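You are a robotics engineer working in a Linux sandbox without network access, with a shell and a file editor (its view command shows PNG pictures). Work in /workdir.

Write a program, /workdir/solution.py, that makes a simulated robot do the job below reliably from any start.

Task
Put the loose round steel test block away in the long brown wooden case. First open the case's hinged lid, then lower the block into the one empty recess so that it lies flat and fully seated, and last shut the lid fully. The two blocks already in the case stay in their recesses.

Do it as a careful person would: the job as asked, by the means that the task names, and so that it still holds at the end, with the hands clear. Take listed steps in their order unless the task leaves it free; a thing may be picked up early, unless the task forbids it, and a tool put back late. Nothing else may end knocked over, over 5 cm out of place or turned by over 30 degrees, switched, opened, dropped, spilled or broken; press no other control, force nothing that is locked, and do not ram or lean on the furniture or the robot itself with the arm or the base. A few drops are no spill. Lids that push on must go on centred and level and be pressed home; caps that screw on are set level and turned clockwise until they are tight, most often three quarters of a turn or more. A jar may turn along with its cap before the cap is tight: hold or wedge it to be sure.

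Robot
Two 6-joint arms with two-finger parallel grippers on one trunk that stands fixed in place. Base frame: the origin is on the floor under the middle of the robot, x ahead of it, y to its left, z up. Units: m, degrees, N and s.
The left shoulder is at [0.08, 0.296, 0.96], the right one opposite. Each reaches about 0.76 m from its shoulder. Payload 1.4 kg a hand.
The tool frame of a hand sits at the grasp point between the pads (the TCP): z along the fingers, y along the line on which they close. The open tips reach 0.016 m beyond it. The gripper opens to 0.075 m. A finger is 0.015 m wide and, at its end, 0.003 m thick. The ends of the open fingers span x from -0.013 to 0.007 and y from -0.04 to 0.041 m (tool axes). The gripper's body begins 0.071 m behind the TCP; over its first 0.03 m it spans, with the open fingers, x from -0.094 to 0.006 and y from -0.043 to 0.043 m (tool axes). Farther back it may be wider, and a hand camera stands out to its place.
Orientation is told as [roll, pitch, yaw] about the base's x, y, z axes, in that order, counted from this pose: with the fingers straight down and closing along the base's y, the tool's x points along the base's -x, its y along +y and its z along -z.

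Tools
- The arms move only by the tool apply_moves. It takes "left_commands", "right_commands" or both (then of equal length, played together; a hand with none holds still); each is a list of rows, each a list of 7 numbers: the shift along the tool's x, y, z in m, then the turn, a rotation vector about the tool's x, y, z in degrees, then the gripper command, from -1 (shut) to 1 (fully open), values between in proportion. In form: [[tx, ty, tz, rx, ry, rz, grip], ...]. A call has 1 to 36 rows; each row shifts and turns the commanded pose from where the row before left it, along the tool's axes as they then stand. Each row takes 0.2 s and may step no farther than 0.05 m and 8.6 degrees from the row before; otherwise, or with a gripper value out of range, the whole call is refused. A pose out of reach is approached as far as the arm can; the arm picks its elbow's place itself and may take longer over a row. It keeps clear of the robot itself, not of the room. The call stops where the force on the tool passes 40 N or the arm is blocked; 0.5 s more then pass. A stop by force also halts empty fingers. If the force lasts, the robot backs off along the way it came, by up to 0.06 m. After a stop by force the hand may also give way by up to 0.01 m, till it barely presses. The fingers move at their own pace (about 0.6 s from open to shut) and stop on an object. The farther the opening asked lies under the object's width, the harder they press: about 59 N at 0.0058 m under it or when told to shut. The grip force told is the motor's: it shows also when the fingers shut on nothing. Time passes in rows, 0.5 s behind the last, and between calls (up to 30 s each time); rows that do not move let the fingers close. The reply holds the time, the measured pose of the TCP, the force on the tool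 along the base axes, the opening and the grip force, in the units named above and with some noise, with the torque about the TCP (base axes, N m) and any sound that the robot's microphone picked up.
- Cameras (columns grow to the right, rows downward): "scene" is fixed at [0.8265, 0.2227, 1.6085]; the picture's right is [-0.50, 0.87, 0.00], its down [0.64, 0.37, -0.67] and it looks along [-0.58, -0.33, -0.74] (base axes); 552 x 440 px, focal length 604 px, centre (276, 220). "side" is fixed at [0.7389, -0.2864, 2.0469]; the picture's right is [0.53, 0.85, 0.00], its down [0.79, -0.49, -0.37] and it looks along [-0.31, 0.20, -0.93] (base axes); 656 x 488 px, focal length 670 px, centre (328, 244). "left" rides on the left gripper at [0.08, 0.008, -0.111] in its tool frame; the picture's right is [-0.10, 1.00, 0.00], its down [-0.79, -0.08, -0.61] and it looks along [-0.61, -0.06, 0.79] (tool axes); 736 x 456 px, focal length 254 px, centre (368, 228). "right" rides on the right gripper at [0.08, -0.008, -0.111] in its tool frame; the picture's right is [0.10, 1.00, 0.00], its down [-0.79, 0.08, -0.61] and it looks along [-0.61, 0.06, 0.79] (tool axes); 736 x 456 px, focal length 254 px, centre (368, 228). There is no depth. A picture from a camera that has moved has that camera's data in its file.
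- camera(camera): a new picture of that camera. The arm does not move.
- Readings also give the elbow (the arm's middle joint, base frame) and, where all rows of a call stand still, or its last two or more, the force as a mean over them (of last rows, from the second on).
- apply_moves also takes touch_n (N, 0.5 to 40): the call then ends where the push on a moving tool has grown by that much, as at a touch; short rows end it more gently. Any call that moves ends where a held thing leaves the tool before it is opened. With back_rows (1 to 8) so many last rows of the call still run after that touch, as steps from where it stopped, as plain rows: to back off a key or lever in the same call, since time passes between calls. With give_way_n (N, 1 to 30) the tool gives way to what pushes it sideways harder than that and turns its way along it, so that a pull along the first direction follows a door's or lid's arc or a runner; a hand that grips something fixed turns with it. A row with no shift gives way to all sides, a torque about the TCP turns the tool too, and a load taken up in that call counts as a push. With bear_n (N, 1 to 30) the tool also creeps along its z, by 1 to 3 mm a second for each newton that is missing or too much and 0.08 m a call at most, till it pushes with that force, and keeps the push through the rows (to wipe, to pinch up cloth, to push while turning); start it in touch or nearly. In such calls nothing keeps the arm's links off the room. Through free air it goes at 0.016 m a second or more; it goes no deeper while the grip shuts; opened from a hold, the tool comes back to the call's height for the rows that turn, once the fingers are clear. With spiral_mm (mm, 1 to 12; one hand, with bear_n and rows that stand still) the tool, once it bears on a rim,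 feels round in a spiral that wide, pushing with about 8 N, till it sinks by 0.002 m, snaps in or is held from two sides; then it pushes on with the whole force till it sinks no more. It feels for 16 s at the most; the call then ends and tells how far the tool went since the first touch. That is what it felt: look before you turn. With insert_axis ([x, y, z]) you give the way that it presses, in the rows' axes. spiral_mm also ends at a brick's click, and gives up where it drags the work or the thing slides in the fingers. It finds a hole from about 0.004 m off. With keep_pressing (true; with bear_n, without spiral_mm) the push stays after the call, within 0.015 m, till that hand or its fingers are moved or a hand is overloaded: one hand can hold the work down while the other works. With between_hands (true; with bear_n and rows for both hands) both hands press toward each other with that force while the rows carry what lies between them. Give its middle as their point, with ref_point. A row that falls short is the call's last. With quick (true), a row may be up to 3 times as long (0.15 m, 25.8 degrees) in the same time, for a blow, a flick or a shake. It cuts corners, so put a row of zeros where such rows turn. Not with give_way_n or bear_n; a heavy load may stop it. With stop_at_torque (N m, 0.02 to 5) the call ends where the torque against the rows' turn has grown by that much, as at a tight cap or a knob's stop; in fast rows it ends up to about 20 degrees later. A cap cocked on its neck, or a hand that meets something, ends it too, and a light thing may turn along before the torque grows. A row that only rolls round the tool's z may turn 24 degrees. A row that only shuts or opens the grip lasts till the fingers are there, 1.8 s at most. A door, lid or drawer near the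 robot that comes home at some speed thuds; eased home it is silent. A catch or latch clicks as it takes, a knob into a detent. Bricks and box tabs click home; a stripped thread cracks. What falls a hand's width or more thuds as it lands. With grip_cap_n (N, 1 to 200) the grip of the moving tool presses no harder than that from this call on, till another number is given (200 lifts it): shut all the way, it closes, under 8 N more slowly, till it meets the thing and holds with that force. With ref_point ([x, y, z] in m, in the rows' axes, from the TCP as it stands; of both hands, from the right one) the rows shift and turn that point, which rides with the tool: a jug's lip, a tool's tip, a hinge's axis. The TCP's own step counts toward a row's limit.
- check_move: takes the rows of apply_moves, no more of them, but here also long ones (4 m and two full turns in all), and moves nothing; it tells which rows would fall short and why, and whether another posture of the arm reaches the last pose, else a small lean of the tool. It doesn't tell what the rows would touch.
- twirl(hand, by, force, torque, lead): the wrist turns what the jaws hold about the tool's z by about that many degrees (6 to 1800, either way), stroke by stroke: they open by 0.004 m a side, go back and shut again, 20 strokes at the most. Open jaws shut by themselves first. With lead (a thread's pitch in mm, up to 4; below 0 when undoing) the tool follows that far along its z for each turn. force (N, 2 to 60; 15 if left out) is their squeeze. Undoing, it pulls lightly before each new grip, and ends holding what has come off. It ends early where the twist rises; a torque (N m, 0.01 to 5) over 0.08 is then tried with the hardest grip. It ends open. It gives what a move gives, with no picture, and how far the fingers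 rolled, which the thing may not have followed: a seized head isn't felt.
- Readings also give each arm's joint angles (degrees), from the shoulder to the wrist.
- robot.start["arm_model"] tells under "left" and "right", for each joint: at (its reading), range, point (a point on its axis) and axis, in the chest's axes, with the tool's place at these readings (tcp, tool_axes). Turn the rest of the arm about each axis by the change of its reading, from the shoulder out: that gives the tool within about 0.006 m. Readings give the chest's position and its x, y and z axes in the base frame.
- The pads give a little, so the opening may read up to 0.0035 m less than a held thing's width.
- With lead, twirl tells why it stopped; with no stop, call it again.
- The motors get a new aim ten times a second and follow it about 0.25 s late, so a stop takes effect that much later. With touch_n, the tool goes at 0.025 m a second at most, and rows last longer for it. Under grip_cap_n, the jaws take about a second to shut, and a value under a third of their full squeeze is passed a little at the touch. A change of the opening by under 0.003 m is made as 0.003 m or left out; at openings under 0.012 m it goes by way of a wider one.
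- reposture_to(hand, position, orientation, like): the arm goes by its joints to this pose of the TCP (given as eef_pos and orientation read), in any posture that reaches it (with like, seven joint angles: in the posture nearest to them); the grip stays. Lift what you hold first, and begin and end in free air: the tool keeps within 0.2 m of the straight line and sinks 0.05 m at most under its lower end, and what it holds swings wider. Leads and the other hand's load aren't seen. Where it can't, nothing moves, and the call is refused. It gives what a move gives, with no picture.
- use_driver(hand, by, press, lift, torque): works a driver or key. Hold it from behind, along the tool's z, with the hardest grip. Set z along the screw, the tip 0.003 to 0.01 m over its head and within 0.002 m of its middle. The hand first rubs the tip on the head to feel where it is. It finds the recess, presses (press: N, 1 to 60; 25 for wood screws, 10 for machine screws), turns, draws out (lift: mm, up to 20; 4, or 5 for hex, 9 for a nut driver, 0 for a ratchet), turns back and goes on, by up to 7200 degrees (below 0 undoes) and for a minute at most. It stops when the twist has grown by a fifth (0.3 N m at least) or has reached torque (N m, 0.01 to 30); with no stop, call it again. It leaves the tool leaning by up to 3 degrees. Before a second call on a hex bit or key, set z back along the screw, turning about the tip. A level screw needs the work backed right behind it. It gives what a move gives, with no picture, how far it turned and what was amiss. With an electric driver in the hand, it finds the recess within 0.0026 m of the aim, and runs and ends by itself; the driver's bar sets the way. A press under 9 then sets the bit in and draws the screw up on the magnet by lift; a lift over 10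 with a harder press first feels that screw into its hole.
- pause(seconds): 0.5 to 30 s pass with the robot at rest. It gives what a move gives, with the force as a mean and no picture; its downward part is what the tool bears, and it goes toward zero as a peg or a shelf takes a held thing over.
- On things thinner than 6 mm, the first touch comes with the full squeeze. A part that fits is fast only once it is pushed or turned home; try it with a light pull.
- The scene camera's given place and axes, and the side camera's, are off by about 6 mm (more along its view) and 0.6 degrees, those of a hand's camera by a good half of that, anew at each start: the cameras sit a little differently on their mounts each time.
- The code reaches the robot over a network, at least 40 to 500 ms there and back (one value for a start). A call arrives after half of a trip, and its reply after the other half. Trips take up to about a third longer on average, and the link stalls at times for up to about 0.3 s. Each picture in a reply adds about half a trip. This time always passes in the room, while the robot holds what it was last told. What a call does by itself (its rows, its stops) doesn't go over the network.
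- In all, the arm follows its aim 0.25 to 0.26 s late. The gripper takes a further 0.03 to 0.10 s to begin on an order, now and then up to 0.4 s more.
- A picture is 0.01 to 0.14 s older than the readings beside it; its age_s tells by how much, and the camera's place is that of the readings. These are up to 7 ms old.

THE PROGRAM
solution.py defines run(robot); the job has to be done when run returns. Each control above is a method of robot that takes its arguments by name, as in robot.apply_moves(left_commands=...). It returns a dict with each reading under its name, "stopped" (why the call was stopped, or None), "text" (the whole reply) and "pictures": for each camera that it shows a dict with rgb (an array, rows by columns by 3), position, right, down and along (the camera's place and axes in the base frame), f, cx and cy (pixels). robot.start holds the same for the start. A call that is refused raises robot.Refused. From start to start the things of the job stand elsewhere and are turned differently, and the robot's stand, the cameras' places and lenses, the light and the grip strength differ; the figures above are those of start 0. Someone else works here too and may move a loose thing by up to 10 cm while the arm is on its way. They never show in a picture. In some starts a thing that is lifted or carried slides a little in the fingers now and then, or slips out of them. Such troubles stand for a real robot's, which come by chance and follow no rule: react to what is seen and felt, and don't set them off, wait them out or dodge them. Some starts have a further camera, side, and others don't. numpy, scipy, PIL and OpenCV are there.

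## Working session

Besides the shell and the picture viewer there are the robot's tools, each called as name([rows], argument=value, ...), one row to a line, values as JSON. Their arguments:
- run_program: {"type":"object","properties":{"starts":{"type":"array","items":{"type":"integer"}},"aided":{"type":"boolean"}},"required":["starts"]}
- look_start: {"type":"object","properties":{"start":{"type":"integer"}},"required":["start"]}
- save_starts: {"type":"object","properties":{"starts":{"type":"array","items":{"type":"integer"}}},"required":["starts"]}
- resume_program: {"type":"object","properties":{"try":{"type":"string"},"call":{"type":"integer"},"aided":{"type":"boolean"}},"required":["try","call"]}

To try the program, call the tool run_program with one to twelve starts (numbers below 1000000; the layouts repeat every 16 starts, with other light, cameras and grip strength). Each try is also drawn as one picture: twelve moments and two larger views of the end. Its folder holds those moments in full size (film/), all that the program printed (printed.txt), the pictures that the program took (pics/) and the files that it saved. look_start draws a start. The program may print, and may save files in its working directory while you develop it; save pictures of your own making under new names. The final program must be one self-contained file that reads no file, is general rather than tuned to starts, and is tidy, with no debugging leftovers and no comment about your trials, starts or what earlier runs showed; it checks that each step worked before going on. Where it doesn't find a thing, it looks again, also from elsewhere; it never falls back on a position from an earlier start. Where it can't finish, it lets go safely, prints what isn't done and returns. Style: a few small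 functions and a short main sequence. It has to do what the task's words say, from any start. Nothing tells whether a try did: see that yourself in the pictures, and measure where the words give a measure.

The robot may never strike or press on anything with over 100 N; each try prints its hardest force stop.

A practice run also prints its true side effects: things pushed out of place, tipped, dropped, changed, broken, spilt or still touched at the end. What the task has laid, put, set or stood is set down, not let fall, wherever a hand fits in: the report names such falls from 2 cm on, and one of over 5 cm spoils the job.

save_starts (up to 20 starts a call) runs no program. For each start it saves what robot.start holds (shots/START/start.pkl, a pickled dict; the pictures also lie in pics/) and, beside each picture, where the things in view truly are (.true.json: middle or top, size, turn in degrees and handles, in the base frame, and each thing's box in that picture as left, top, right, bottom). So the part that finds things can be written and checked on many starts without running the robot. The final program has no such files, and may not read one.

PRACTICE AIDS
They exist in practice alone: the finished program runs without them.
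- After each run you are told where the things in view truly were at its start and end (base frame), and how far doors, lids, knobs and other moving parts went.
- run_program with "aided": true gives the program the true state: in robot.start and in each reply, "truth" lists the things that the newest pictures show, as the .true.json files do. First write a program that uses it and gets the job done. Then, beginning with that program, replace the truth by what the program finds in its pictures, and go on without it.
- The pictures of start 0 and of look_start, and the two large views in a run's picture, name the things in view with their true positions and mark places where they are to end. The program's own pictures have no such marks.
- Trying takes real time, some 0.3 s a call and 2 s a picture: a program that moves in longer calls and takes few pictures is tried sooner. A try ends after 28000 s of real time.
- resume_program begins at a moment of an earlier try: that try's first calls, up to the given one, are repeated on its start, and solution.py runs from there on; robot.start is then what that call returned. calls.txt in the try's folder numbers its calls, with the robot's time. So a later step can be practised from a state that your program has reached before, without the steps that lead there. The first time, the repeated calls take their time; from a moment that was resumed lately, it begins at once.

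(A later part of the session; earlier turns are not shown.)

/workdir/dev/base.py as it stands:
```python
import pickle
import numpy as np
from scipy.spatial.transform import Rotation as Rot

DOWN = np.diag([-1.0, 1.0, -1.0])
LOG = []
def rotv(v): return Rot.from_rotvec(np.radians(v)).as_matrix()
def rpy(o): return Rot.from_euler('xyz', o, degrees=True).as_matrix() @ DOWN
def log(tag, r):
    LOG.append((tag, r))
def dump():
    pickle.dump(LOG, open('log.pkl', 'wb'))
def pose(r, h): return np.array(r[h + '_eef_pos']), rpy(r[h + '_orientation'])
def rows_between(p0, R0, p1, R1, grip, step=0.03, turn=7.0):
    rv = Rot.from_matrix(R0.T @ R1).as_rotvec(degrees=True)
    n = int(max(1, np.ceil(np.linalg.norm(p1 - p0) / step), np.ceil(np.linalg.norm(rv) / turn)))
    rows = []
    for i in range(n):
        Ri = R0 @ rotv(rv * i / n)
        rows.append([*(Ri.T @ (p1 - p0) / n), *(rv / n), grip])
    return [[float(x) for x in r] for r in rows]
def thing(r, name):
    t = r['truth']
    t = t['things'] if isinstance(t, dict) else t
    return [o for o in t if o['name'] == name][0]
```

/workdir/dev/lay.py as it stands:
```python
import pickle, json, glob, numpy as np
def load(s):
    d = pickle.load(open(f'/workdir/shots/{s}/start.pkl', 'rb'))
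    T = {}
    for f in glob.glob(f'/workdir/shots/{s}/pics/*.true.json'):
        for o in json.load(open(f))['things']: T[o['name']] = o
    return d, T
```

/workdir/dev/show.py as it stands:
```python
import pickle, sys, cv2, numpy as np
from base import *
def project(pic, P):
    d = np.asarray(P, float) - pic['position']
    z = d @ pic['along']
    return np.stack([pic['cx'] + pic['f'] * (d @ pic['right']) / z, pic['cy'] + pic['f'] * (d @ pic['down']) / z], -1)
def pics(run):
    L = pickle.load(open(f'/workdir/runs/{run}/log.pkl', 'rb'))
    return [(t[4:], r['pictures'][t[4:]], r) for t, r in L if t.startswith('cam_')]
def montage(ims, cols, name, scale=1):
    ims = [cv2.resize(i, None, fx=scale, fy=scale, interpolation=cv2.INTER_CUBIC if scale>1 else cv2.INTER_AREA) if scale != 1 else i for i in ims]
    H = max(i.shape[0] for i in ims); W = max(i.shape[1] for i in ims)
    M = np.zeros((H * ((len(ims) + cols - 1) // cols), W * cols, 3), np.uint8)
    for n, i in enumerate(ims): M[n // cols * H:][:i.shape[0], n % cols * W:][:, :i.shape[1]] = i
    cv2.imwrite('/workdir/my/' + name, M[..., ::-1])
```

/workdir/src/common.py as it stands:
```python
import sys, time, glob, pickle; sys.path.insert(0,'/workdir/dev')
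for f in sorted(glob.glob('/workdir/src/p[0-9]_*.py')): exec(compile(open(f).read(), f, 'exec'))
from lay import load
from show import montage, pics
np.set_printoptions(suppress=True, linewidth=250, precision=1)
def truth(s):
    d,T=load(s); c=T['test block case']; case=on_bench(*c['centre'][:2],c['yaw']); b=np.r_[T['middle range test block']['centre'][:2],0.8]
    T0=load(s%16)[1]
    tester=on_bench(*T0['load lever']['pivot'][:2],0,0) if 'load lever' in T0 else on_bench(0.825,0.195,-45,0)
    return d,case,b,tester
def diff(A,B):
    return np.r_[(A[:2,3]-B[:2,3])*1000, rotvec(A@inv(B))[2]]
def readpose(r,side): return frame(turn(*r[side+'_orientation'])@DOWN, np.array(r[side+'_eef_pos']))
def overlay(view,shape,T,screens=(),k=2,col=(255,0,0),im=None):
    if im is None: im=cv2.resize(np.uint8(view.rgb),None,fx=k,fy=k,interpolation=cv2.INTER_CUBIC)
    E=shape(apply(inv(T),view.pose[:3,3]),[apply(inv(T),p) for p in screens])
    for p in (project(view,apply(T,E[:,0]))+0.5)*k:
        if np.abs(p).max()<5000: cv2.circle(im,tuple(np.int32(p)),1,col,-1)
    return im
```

run_program(starts=[712,713,714,715,716,717,718,719])

```text
start 712: the program ran to its end; ended at 206 s after 84 calls; force stops 0; side effects: none; picture: runs/038_start712/film.png
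truly, at the start (base frame, m): block case lid middle [0.578, -0.047, 0.828], turned to -0.0 degrees (shut 0.0, open 105.0); middle range test block middle [0.392, 0.043, 0.806], turned 95.0 degrees; block case top [0.578, -0.047, 0.807], turned -42.0 degrees; load lever middle [0.466, 0.261, 0.942], turned to -0.0 degrees (shut 0.0, open 60.0); handwheel middle [0.425, 0.4, 1.009], turned to -0.0 degrees (shut -1350.0, open 1560.0); anvil middle [0.428, 0.4, 1.129], slid to -0.0 (shut -0.03, open 0.035); test block case middle [0.578, -0.047, 0.808], turned -42.0 degrees
truly, at the end (base frame, m): block case lid middle [0.578, -0.047, 0.828], turned to -0.0 degrees (shut 0.0, open 105.0); middle range test block middle [0.579, -0.047, 0.813], turned 174.0 degrees; block case top [0.578, -0.047, 0.807], turned -42.0 degrees; handwheel middle [0.425, 0.4, 1.009], turned to -0.0 degrees (shut -1350.0, open 1560.0); load lever middle [0.466, 0.261, 0.942], turned to -0.0 degrees (shut 0.0, open 60.0); anvil middle [0.428, 0.4, 1.129], slid to -0.0 (shut -0.03, open 0.035)
truly, parts that move: block case lid turns from 0 (shut) to 105 (open) degrees: -0 at the start, -0 to 105 on the way, -0 at the end; load lever turns from 0 (shut) to 60 (open) degrees: -0 at the start, -0 to -0 on the way, -0 at the end; handwheel turns from -1350 (shut) to 1560 (open) degrees: -0 at the start, -0 to -0 on the way, -0 at the end; anvil slides from -30 (shut) to 35 (open) mm: -0 at the start, -0 to -0 on the way, -0 at the end; diamond indenter slides from 0 (shut) to 5 (open) mm: -0 at the start, -0 to -0 on the way, -0 at the end

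start 713: the program ran to its end; ended at 219 s after 93 calls; force stops 0; side effects: none; picture: runs/038_start713/film.png
truly, at the start (base frame, m): block case lid middle [0.517, -0.151, 0.828], turned to -0.0 degrees (shut 0.0, open 105.0); middle range test block middle [0.418, 0.01, 0.806], turned 40.0 degrees; block case top [0.517, -0.15, 0.807], turned 0.0 degrees; load lever middle [0.466, 0.261, 0.942], turned to -0.0 degrees (shut 0.0, open 60.0); handwheel middle [0.425, 0.4, 1.009], turned to -0.0 degrees (shut -1350.0, open 1560.0); anvil middle [0.428, 0.4, 1.129], slid to -0.0 (shut -0.03, open 0.035); test block case middle [0.517, -0.15, 0.808], turned 0.0 degrees
truly, at the end (base frame, m): block case lid middle [0.517, -0.15, 0.828], turned to -0.0 degrees (shut 0.0, open 105.0); middle range test block middle [0.518, -0.149, 0.813], turned 163.0 degrees; block case top [0.517, -0.15, 0.807], turned 0.0 degrees; handwheel middle [0.425, 0.4, 1.009], turned to -0.0 degrees (shut -1350.0, open 1560.0); load lever middle [0.466, 0.261, 0.942], turned to -0.0 degrees (shut 0.0, open 60.0); anvil middle [0.428, 0.4, 1.129], slid to -0.0 (shut -0.03, open 0.035); test block case middle [0.517, -0.15, 0.808], turned 0.0 degrees
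truly, parts that move: block case lid turns from 0 (shut) to 105 (open) degrees: -0 at the start, -0 to 105 on the way, -0 at the end; load lever turns from 0 (shut) to 60 (open) degrees: -0 at the start, -0 to -0 on the way, -0 at the end; handwheel turns from -1350 (shut) to 1560 (open) degrees: -0 at the start, -0 to -0 on the way, -0 at the end; anvil slides from -30 (shut) to 35 (open) mm: -0 at the start, -0 to -0 on the way, -0 at the end

start 714: the program ran to its end; ended at 409 s after 156 calls; force stops 0; side effects: none; picture: runs/038_start714/film.png
truly, at the start (base frame, m): block case lid middle [0.553, -0.11, 0.828], turned to -0.0 degrees (shut 0.0, open 105.0); middle range test block middle [0.454, 0.065, 0.806], turned -63.0 degrees; block case top [0.553, -0.11, 0.807], turned 25.0 degrees; handwheel middle [0.475, 0.35, 1.009], turned to -0.0 degrees (shut -1350.0, open 1560.0); anvil middle [0.478, 0.35, 1.129], slid to -0.0 (shut -0.03, open 0.035); load lever middle [0.516, 0.211, 0.942], turned to -0.0 degrees (shut 0.0, open 60.0); test block case middle [0.553, -0.11, 0.808], turned 25.0 degrees
truly, at the end (base frame, m): block case lid middle [0.553, -0.11, 0.828], turned to -0.0 degrees (shut 0.0, open 105.0); block case top [0.553, -0.11, 0.807], turned 25.0 degrees; handwheel middle [0.475, 0.35, 1.009], turned to -0.0 degrees (shut -1350.0, open 1560.0); anvil middle [0.478, 0.35, 1.129], slid to -0.0 (shut -0.03, open 0.035); load lever middle [0.516, 0.211, 0.942], turned to -0.0 degrees (shut 0.0, open 60.0); test block case middle [0.553, -0.11, 0.808], turned 25.0 degrees
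truly, parts that move: block case lid turns from 0 (shut) to 105 (open) degrees: -0 at the start, -0 to 105 on the way, -0 at the end; handwheel turns from -1350 (shut) to 1560 (open) degrees: -0 at the start, -0 to -0 on the way, -0 at the end; anvil slides from -30 (shut) to 35 (open) mm: -0 at the start, -0 to -0 on the way, -0 at the end; load lever turns from 0 (shut) to 60 (open) degrees: -0 at the start, -0 to -0 on the way, -0 at the end
Trying again: stopped in row 5 (right hand): the held thing left the tool; the commanded pose is now the measured one

start 715: the program ran to its end; ended at 210 s after 88 calls; force stops 0; side effects: none; picture: runs/038_start715/film.png
truly, at the start (base frame, m): block case lid middle [0.555, 0.015, 0.828], turned to -0.0 degrees (shut 0.0, open 105.0); middle range test block middle [0.365, 0.116, 0.806], turned 15.0 degrees; block case top [0.555, 0.015, 0.807], turned -117.0 degrees; load lever middle [0.466, 0.261, 0.942], turned to -0.0 degrees (shut 0.0, open 60.0); handwheel middle [0.425, 0.4, 1.009], turned to -0.0 degrees (shut -1350.0, open 1560.0); anvil middle [0.428, 0.4, 1.129], slid to -0.0 (shut -0.03, open 0.035); test block case middle [0.555, 0.015, 0.808], turned -117.0 degrees; load dial middle [0.45, 0.272, 1.41], turned to 60.0 degrees (shut -60.0, open 60.0)
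truly, at the end (base frame, m): block case lid middle [0.555, 0.015, 0.828], turned to -0.0 degrees (shut 0.0, open 105.0); block case top [0.555, 0.015, 0.807], turned -117.0 degrees; handwheel middle [0.425, 0.4, 1.009], turned to -0.0 degrees (shut -1350.0, open 1560.0); load lever middle [0.466, 0.261, 0.942], turned to -0.0 degrees (shut 0.0, open 60.0); anvil middle [0.428, 0.4, 1.129], slid to -0.0 (shut -0.03, open 0.035)
truly, parts that move: block case lid turns from 0 (shut) to 105 (open) degrees: -0 at the start, -0 to 105 on the way, -0 at the end; load lever turns from 0 (shut) to 60 (open) degrees: -0 at the start, -0 to -0 on the way, -0 at the end; handwheel turns from -1350 (shut) to 1560 (open) degrees: -0 at the start, -0 to -0 on the way, -0 at the end; anvil slides from -30 (shut) to 35 (open) mm: -0 at the start, -0 to -0 on the way, -0 at the end; load dial turns from -60 (shut) to 60 (open) degrees: 60 at the start, 60 to 60 on the way, 60 at the end

start 716: the program ran to its end; ended at 199 s after 93 calls; force stops 0; side effects: none; picture: runs/038_start716/film.png
truly, at the start (base frame, m): block case lid middle [0.55, -0.014, 0.828], turned to -0.0 degrees (shut 0.0, open 105.0); middle range test block middle [0.365, -0.027, 0.806], turned -127.0 degrees; block case top [0.55, -0.014, 0.807], turned -58.0 degrees; handwheel middle [0.425, 0.3, 1.009], turned to -0.0 degrees (shut -1350.0, open 1560.0); anvil middle [0.428, 0.3, 1.129], slid to -0.0 (shut -0.03, open 0.035); waste beaker middle [0.485, 0.604, 0.831], turned -140.0 degrees; zero key middle [0.329, 0.357, 1.372], slid to -0.0 (shut 0.0, open 0.003); test block case middle [0.55, -0.014, 0.808], turned -58.0 degrees; load lever middle [0.466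, 0.161, 0.942], turned to -0.0 degrees (shut 0.0, open 60.0); water beaker middle [0.491, 0.666, 0.831], turned -138.0 degrees; bottle cap middle [0.497, 0.72, 0.888], turned -98.0 degrees; hardness tester power switch middle [0.328, 0.243, 1.371], turned to 10.0 degrees (shut -10.0, open 10.0); chrome electrolyte bottle middle [0.497, 0.72, 0.847], turned -98.0 degrees; bottle cap middle [0.502, 0.77, 0.888], turned -123.0 degrees
truly, at the end (base frame, m): block case lid middle [0.55, -0.014, 0.828], turned to -0.0 degrees (shut 0.0, open 105.0); middle range test block middle [0.551, -0.013, 0.813], turned -74.0 degrees; block case top [0.55, -0.014, 0.807], turned -58.0 degrees; handwheel middle [0.425, 0.3, 1.009], turned to -0.0 degrees (shut -1350.0, open 1560.0); anvil middle [0.428, 0.3, 1.129], slid to -0.0 (shut -0.03, open 0.035); load lever middle [0.466, 0.161, 0.942], turned to -0.0 degrees (shut 0.0, open 60.0); hardness tester power switch middle [0.328, 0.243, 1.371], turned to 10.0 degrees (shut -10.0, open 10.0); zero key middle [0.329, 0.357, 1.372], slid to -0.0 (shut 0.0, open 0.003); waste beaker middle [0.485, 0.604, 0.831], turned -140.0 degrees
truly, parts that move: block case lid turns from 0 (shut) to 105 (open) degrees: -0 at the start, -0 to 105 on the way, -0 at the end; handwheel turns from -1350 (shut) to 1560 (open) degrees: -0 at the start, -0 to -0 on the way, -0 at the end; anvil slides from -30 (shut) to 35 (open) mm: -0 at the start, -0 to -0 on the way, -0 at the end; zero key slides from 0 (shut) to 3 (open) mm: -0 at the start, -0 to -0 on the way, -0 at the end; load lever turns from 0 (shut) to 60 (open) degrees: -0 at the start, -0 to -0 on the way, -0 at the end; hardness tester power switch turns from -10 (shut)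 to 10 (open) degrees: 10 at the start, 10 to 10 on the way, 10 at the end

start 717: the program ran to its end; ended at 410 s after 145 calls; force stops 0; side effects: none; picture: runs/038_start717/film.png
truly, at the start (base frame, m): block case lid middle [0.524, -0.083, 0.828], turned to -0.0 degrees (shut 0.0, open 105.0); middle range test block middle [0.431, 0.053, 0.806], turned 9.0 degrees; block case top [0.524, -0.082, 0.807], turned -6.0 degrees; load lever middle [0.466, 0.261, 0.942], turned to -0.0 degrees (shut 0.0, open 60.0); handwheel middle [0.425, 0.4, 1.009], turned to -0.0 degrees (shut -1350.0, open 1560.0); test block case middle [0.524, -0.082, 0.808], turned -6.0 degrees; anvil middle [0.428, 0.4, 1.129], slid to -0.0 (shut -0.03, open 0.035)
truly, at the end (base frame, m): block case lid middle [0.524, -0.082, 0.828], turned to -0.0 degrees (shut 0.0, open 105.0); middle range test block middle [0.525, -0.08, 0.813], turned 119.0 degrees; block case top [0.524, -0.082, 0.807], turned -6.0 degrees; handwheel middle [0.425, 0.4, 1.009], turned to -0.0 degrees (shut -1350.0, open 1560.0); load lever middle [0.466, 0.261, 0.942], turned to -0.0 degrees (shut 0.0, open 60.0); anvil middle [0.428, 0.4, 1.129], slid to -0.0 (shut -0.03, open 0.035); low range test block middle [0.445, -0.075, 0.813], turned -7.0 degrees; test block case middle [0.524, -0.082, 0.808], turned -6.0 degrees
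truly, parts that move: block case lid turns from 0 (shut) to 105 (open) degrees: -0 at the start, -0 to 105 on the way, -0 at the end; load lever turns from 0 (shut) to 60 (open) degrees: -0 at the start, -0 to -0 on the way, -0 at the end; handwheel turns from -1350 (shut) to 1560 (open) degrees: -0 at the start, -0 to -0 on the way, -0 at the end; anvil slides from -30 (shut) to 35 (open) mm: -0 at the start, -0 to -0 on the way, -0 at the end; diamond indenter slides from 0 (shut) to 5 (open) mm: -0 at the start, -0 to -0 on the way, -0 at the end

start 718: the program ran to its end; ended at 293 s after 132 calls; force stops 0; side effects: none; picture: runs/038_start718/film.png
truly, at the start (base frame, m): block case lid middle [0.507, -0.049, 0.828], turned to -0.0 degrees (shut 0.0, open 105.0); middle range test block middle [0.442, 0.158, 0.806], turned -87.0 degrees; block case top [0.507, -0.049, 0.807], turned 177.0 degrees; test block case middle [0.507, -0.049, 0.808], turned 177.0 degrees; load lever middle [0.516, 0.311, 0.942], turned to -0.0 degrees (shut 0.0, open 60.0); handwheel middle [0.475, 0.45, 1.009], turned to -0.0 degrees (shut -1350.0, open 1560.0)
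truly, at the end (base frame, m): block case lid middle [0.507, -0.049, 0.828], turned to -0.0 degrees (shut 0.0, open 105.0); block case top [0.507, -0.049, 0.807], turned 177.0 degrees; load lever middle [0.516, 0.311, 0.942], turned to -0.0 degrees (shut 0.0, open 60.0); test block case middle [0.507, -0.049, 0.808], turned 177.0 degrees
truly, parts that move: block case lid turns from 0 (shut) to 105 (open) degrees: -0 at the start, -0 to 105 on the way, -0 at the end; load lever turns from 0 (shut) to 60 (open) degrees: -0 at the start, -0 to -0 on the way, -0 at the end; handwheel turns from -1350 (shut) to 1560 (open) degrees: -0 at the start, -0 to -0 on the way, -0 at the end; anvil slides from -30 (shut) to 35 (open) mm: -0 at the start, -0 to -0 on the way, -0 at the end
Trying again: stopped in row 6 (left hand): the held thing left the tool; the commanded pose is now the measured one
Trying again: the block does not show as expected
Trying again: stopped in row 8 (left hand): the held thing left the tool; the commanded pose is now the measured one
Trying again: stopped in row 5 (left hand): the held thing left the tool; the commanded pose is now the measured one

start 719: the program ran to its end; ended at 229 s after 94 calls; force stops 0; side effects: none; picture: runs/038_start719/film.png
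truly, at the start (base frame, m): block case lid middle [0.576, 0.032, 0.828], turned to -0.0 degrees (shut 0.0, open 105.0); middle range test block middle [0.373, -0.143, 0.806], turned -22.0 degrees; block case top [0.576, 0.032, 0.807], turned -37.0 degrees; load lever middle [0.466, 0.261, 0.942], turned to -0.0 degrees (shut 0.0, open 60.0); handwheel middle [0.425, 0.4, 1.009], turned to -0.0 degrees (shut -1350.0, open 1560.0); anvil middle [0.428, 0.4, 1.129], slid to -0.0 (shut -0.03, open 0.035); test block case middle [0.576, 0.032, 0.808], turned -37.0 degrees; load dial middle [0.45, 0.272, 1.41], turned to 60.0 degrees (shut -60.0, open 60.0)
truly, at the end (base frame, m): block case lid middle [0.576, 0.032, 0.828], turned to -0.0 degrees (shut 0.0, open 105.0); middle range test block middle [0.573, 0.031, 0.813], turned 6.0 degrees; block case top [0.576, 0.032, 0.807], turned -37.0 degrees; handwheel middle [0.425, 0.4, 1.009], turned to -0.0 degrees (shut -1350.0, open 1560.0); load lever middle [0.466, 0.261, 0.942], turned to -0.0 degrees (shut 0.0, open 60.0); anvil middle [0.428, 0.4, 1.129], slid to -0.0 (shut -0.03, open 0.035)
truly, parts that move: block case lid turns from 0 (shut) to 105 (open) degrees: -0 at the start, -0 to 105 on the way, -0 at the end; load lever turns from 0 (shut) to 60 (open) degrees: -0 at the start, -0 to -0 on the way, -0 at the end; handwheel turns from -1350 (shut) to 1560 (open) degrees: -0 at the start, -0 to -0 on the way, -0 at the end; anvil slides from -30 (shut) to 35 (open) mm: -0 at the start, -0 to -0 on the way, -0 at the end; load dial turns from -60 (shut) to 60 (open) degrees: 60 at the start, 60 to 60 on the way, 60 at the end; diamond indenter slides from 0 (shut) to 5 (open) mm: -0 at the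 start, -0 to -0 on the way, -0 at the end
```

```bash
cd /workdir/src; cp ../solution.py bak/final2.py; python3 endpics.py 037 038; head -30 ../runs/037_start706/calls.txt | cut -c1-220; cat t_hist.py
```

```text
1 3.5 s apply_moves
2 6.3 s apply_moves
3 9.1 s apply_moves
4 10.3 s apply_moves
5 10.6 s camera
6 10.9 s camera
7 11.3 s camera
8 12.2 s camera
9 22.1 s apply_moves
10 28.9 s apply_moves
11 29.2 s camera
12 34.4 s apply_moves
13 35.5 s apply_moves
14 36.7 s apply_moves
15 37.9 s apply_moves
16 38.1 s camera
17 41.6 s apply_moves
18 42.9 s apply_moves
19 44.0 s apply_moves
20 45.2 s apply_moves
21 45.4 s camera
22 48.5 s apply_moves
23 49.7 s apply_moves
24 50.9 s apply_moves
25 52.2 s apply_moves
26 54.6 s apply_moves
27 62.6 s apply_moves
28 63.7 s apply_moves
29 65.3 s apply_moves
30 65.5 s camera
exec(open('common.py').read())
import json
from multiprocessing import Pool
cv2.setNumThreads(1)
def V(f):
    j=json.load(open(f[:-3]+'json')); j['rgb']=cv2.imread(f)[...,::-1]; return view_of(j)
def job(s):
    run=glob.glob(f'/workdir/runs/03[2-9]_start{s}')[-1]; d,case,b,tester=truth(s%16); out=[]
    robot=type('R',(),{'start':d}); bench=Bench(robot); bench.tester=tester
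    for f,g in list(zip(sorted(glob.glob(run+'/pics/*_scene.png')),sorted(glob.glob(run+'/pics/*_side.png'))))[1:]:
        c,a,q,views=find_case([V(f),V(g)])
        feet=bench.spots(0.003,0.005); feet=feet[box_distance(c,BASE,feet)>0.02]
        T,sc=find_block(views,feet,0)
        out.append(f"{f.split('/')[-1][:3]}:lid{a:.0f} "+(f"blk{np.int32((T[:2,3]-b[:2])*1000)}" if sc>.6 else '-'))
    return f'{s} '+' | '.join(out)
with Pool(2) as p: print('\n'.join(p.map(job,list(map(int,sys.argv[1:])))))
```

View /workdir/my/ends.png

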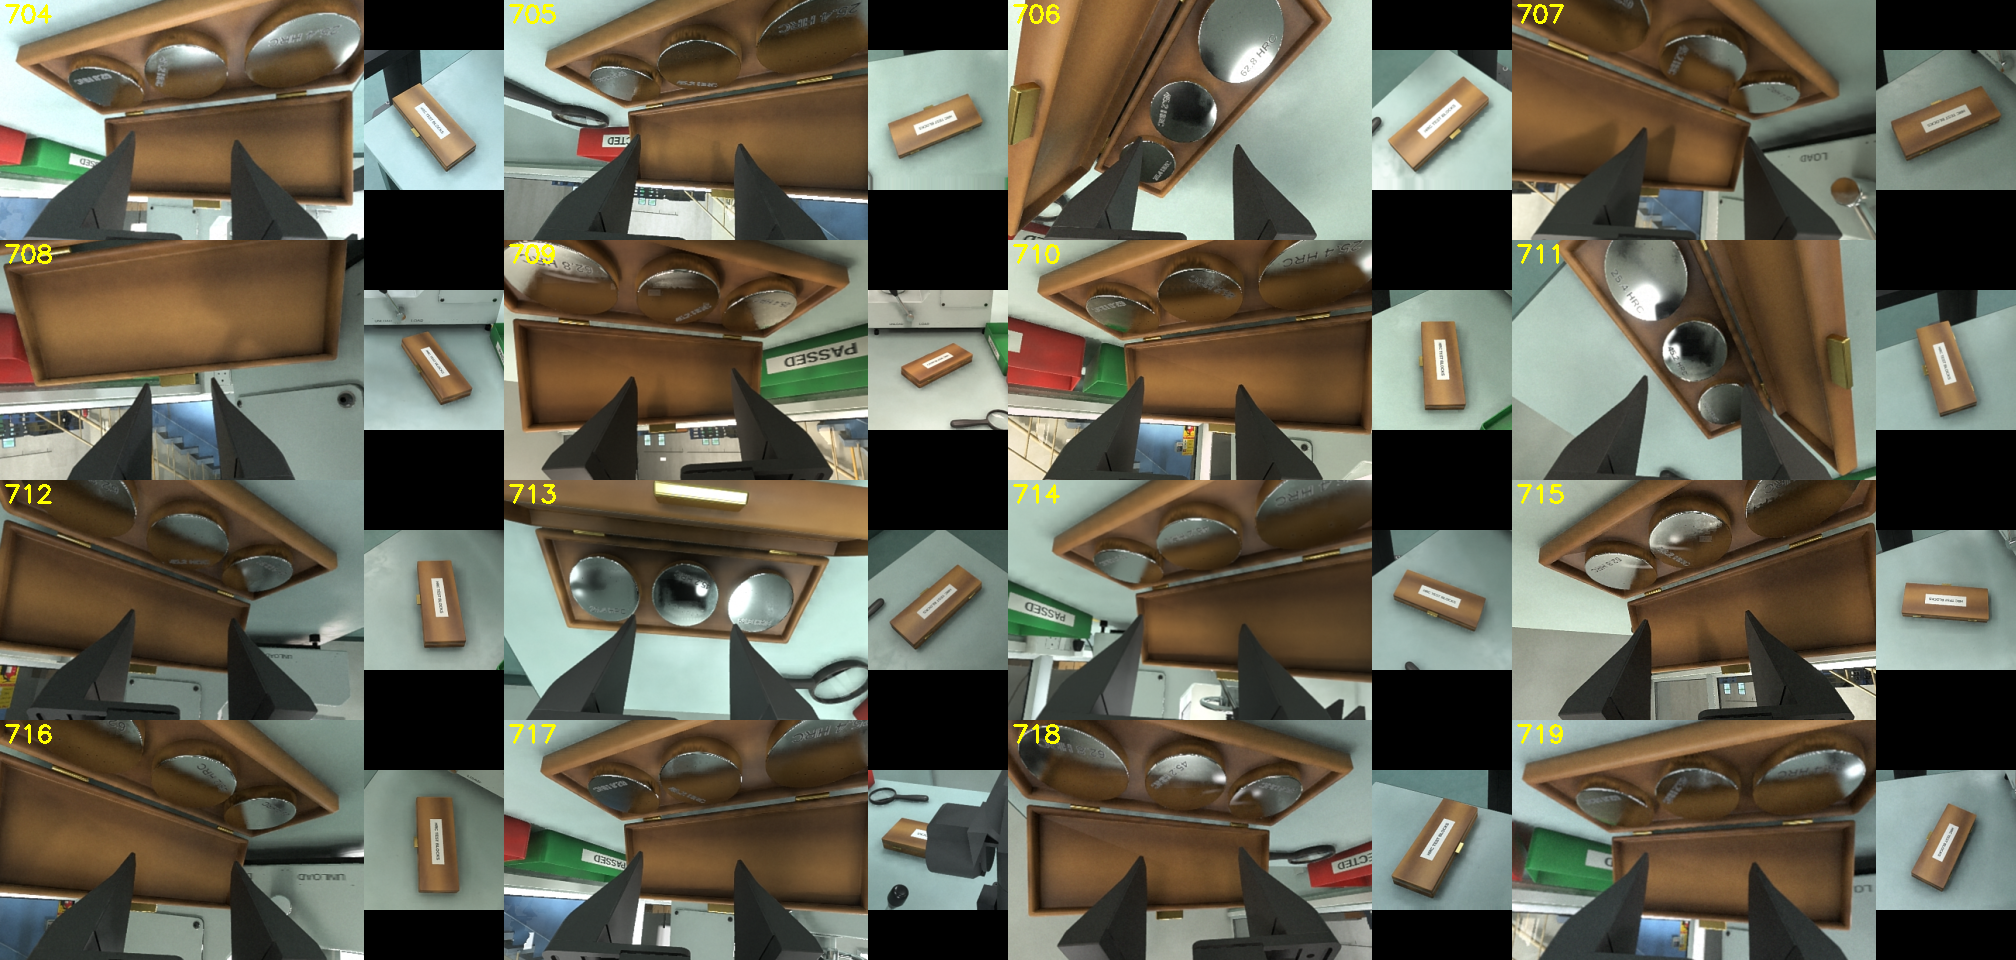

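```bash
cd /workdir/src; python3 t_hist.py 706 708 709 714 717 718 710 719 713; cat > strip.py <<'EOF'
import sys,glob,cv2,numpy as np
sys.path.insert(0,'/workdir/dev')
from show import montage
run=glob.glob(f'/workdir/runs/*_start{sys.argv[1]}')[-1]; ims=[]
lo,hi=(int(a) for a in sys.argv[2:4]) if len(sys.argv)>2 else (0,999)
for f in sorted(glob.glob(run+'/pics/*.png')):
    n=f.split('/')[-1][:-4]
    if not lo<=int(n[:3])<=hi or 'scene' in n: continue
    im=cv2.resize(cv2.imread(f)[...,::-1],(330,220),interpolation=cv2.INTER_AREA).copy(); cv2.putText(im,n,(3,18),0,.6,(255,255,0),2); ims.append(im)
montage(ims,6,'strip.png')
EOF
python3 strip.py 708 9 999
```

```text
706 006:lid0 blk[ 0 -1] | 045:lid105 blk[-9  0] | 094:lid105 - | 120:lid105 - | 146:lid105 - | 200:lid105 - | 224:lid0 -
708 006:lid0 blk[ 1 -7] | 041:lid105 blk[  1 -13] | 086:lid105 - | 112:lid105 - | 137:lid105 - | 166:lid0 -
709 007:lid0 blk[ 4 -3] | 044:lid105 blk[ 7 -9] | 054:lid105 blk[37 74] | 092:lid105 - | 122:lid0 -
714 006:lid0 blk[-8  0] | 047:lid105 blk[ 3 -3] | 070:lid105 blk[ -8 -12] | 110:lid105 - | 160:lid105 - | 189:lid0 -
717 007:lid0 blk[3 4] | 049:lid105 blk[12 13] | 093:lid0 blk[  93 -130] | 146:lid105 blk[ 228 -322] | 175:lid0 blk[ 228 -322]
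718 007:lid0 blk[9 0] | 046:lid105 blk[6 0] | 066:lid105 blk[-11   0] | 075:lid105 blk[-32 -80] | 097:lid105 blk[ -14 -104] | 133:lid105 - | 160:lid0 -
710 007:lid0 blk[-3  5] | 042:lid105 blk[0 5] | 086:lid105 - | 115:lid0 -
719 007:lid0 blk[10  5] | 040:lid105 blk[7 2] | 076:lid105 blk[ 352 -132] | 085:lid105 blk[ 352 -132] | 117:lid0 blk[ 349 -129]
713 006:lid0 blk[4 2] | 041:lid105 blk[-1  2] | 085:lid105 - | 116:lid0 -
```

View /workdir/my/strip.png

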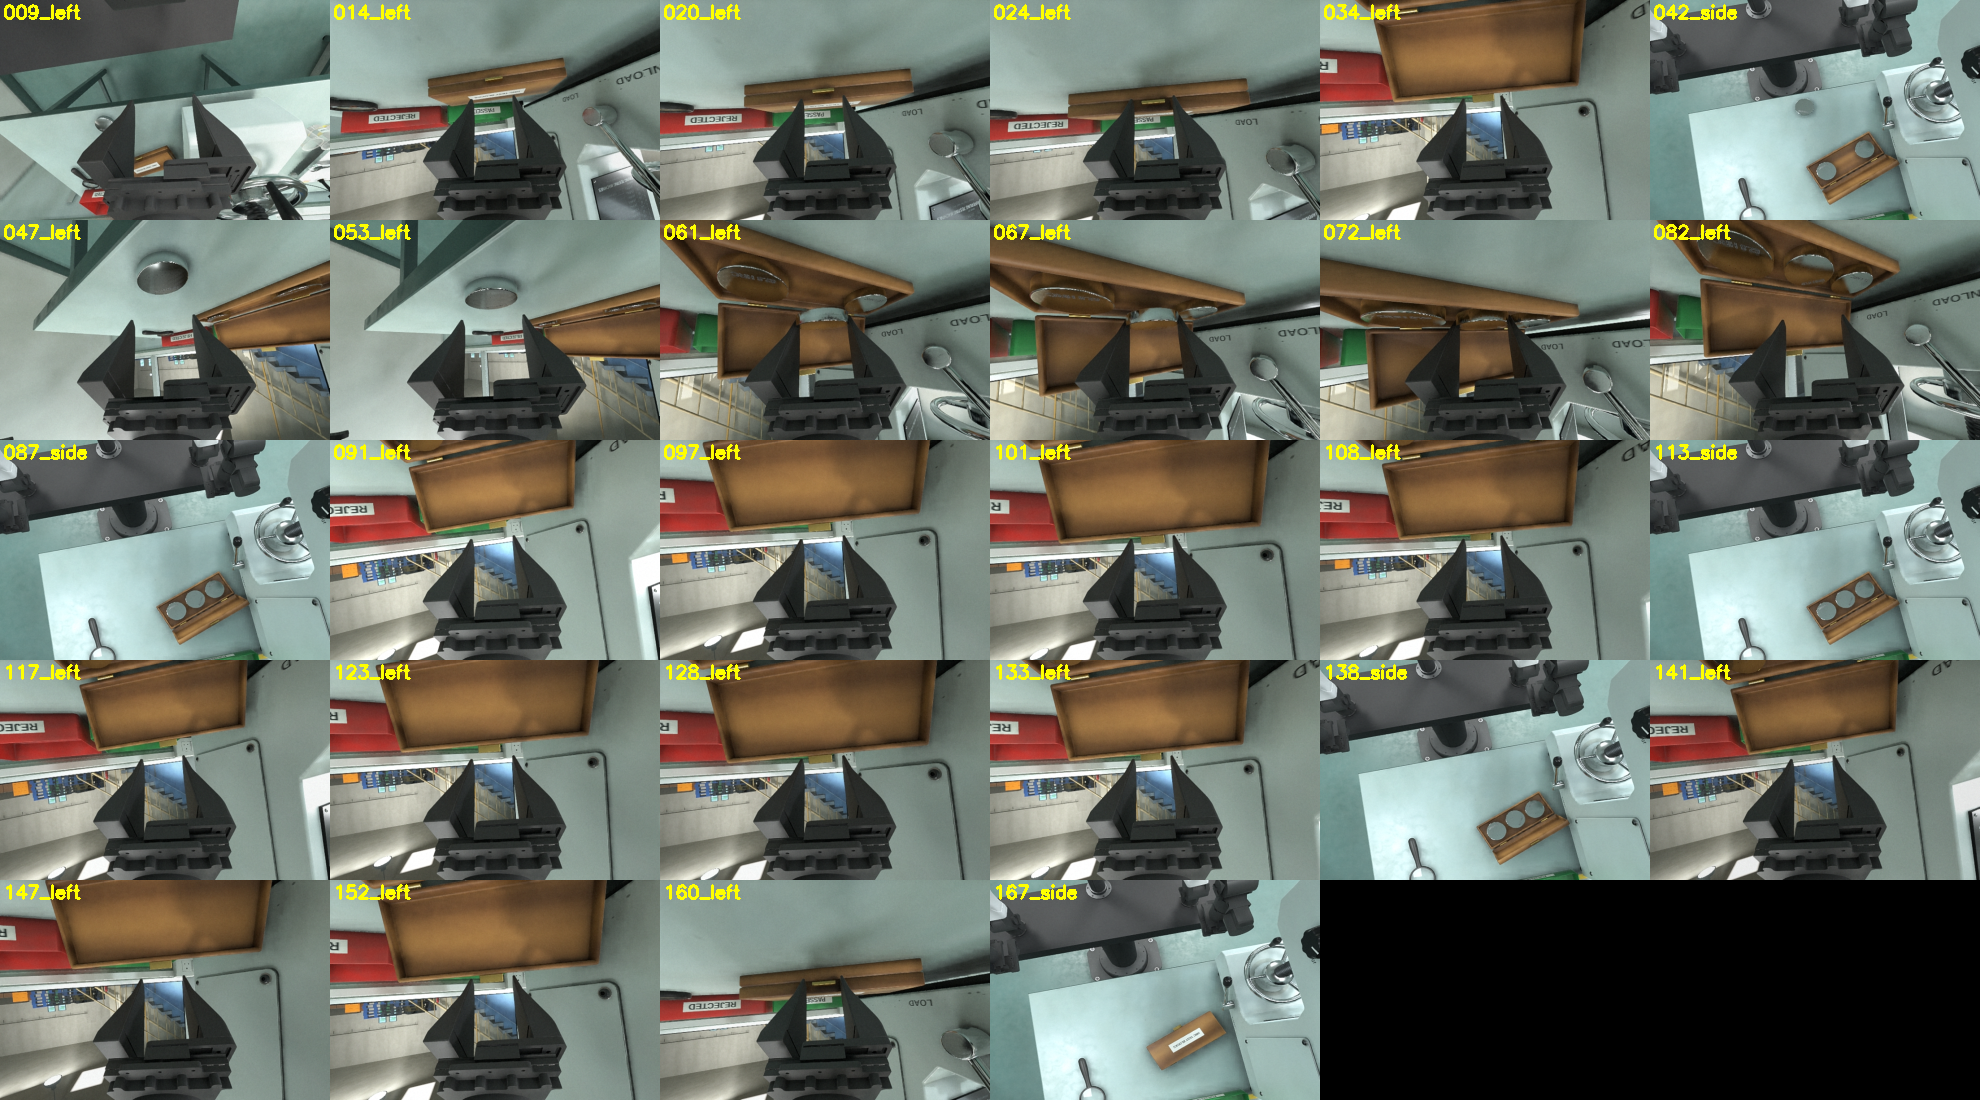

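```bash
cd /workdir/src; python3 strip.py 717 9 999; cp ../my/strip.png ../my/s717.png; python3 strip.py 706 45 999; cp ../my/strip.png ../my/s706.png; python3 strip.py 709 9 999; cp ../my/strip.png ../my/s709.png
```

```text
(no output)
```

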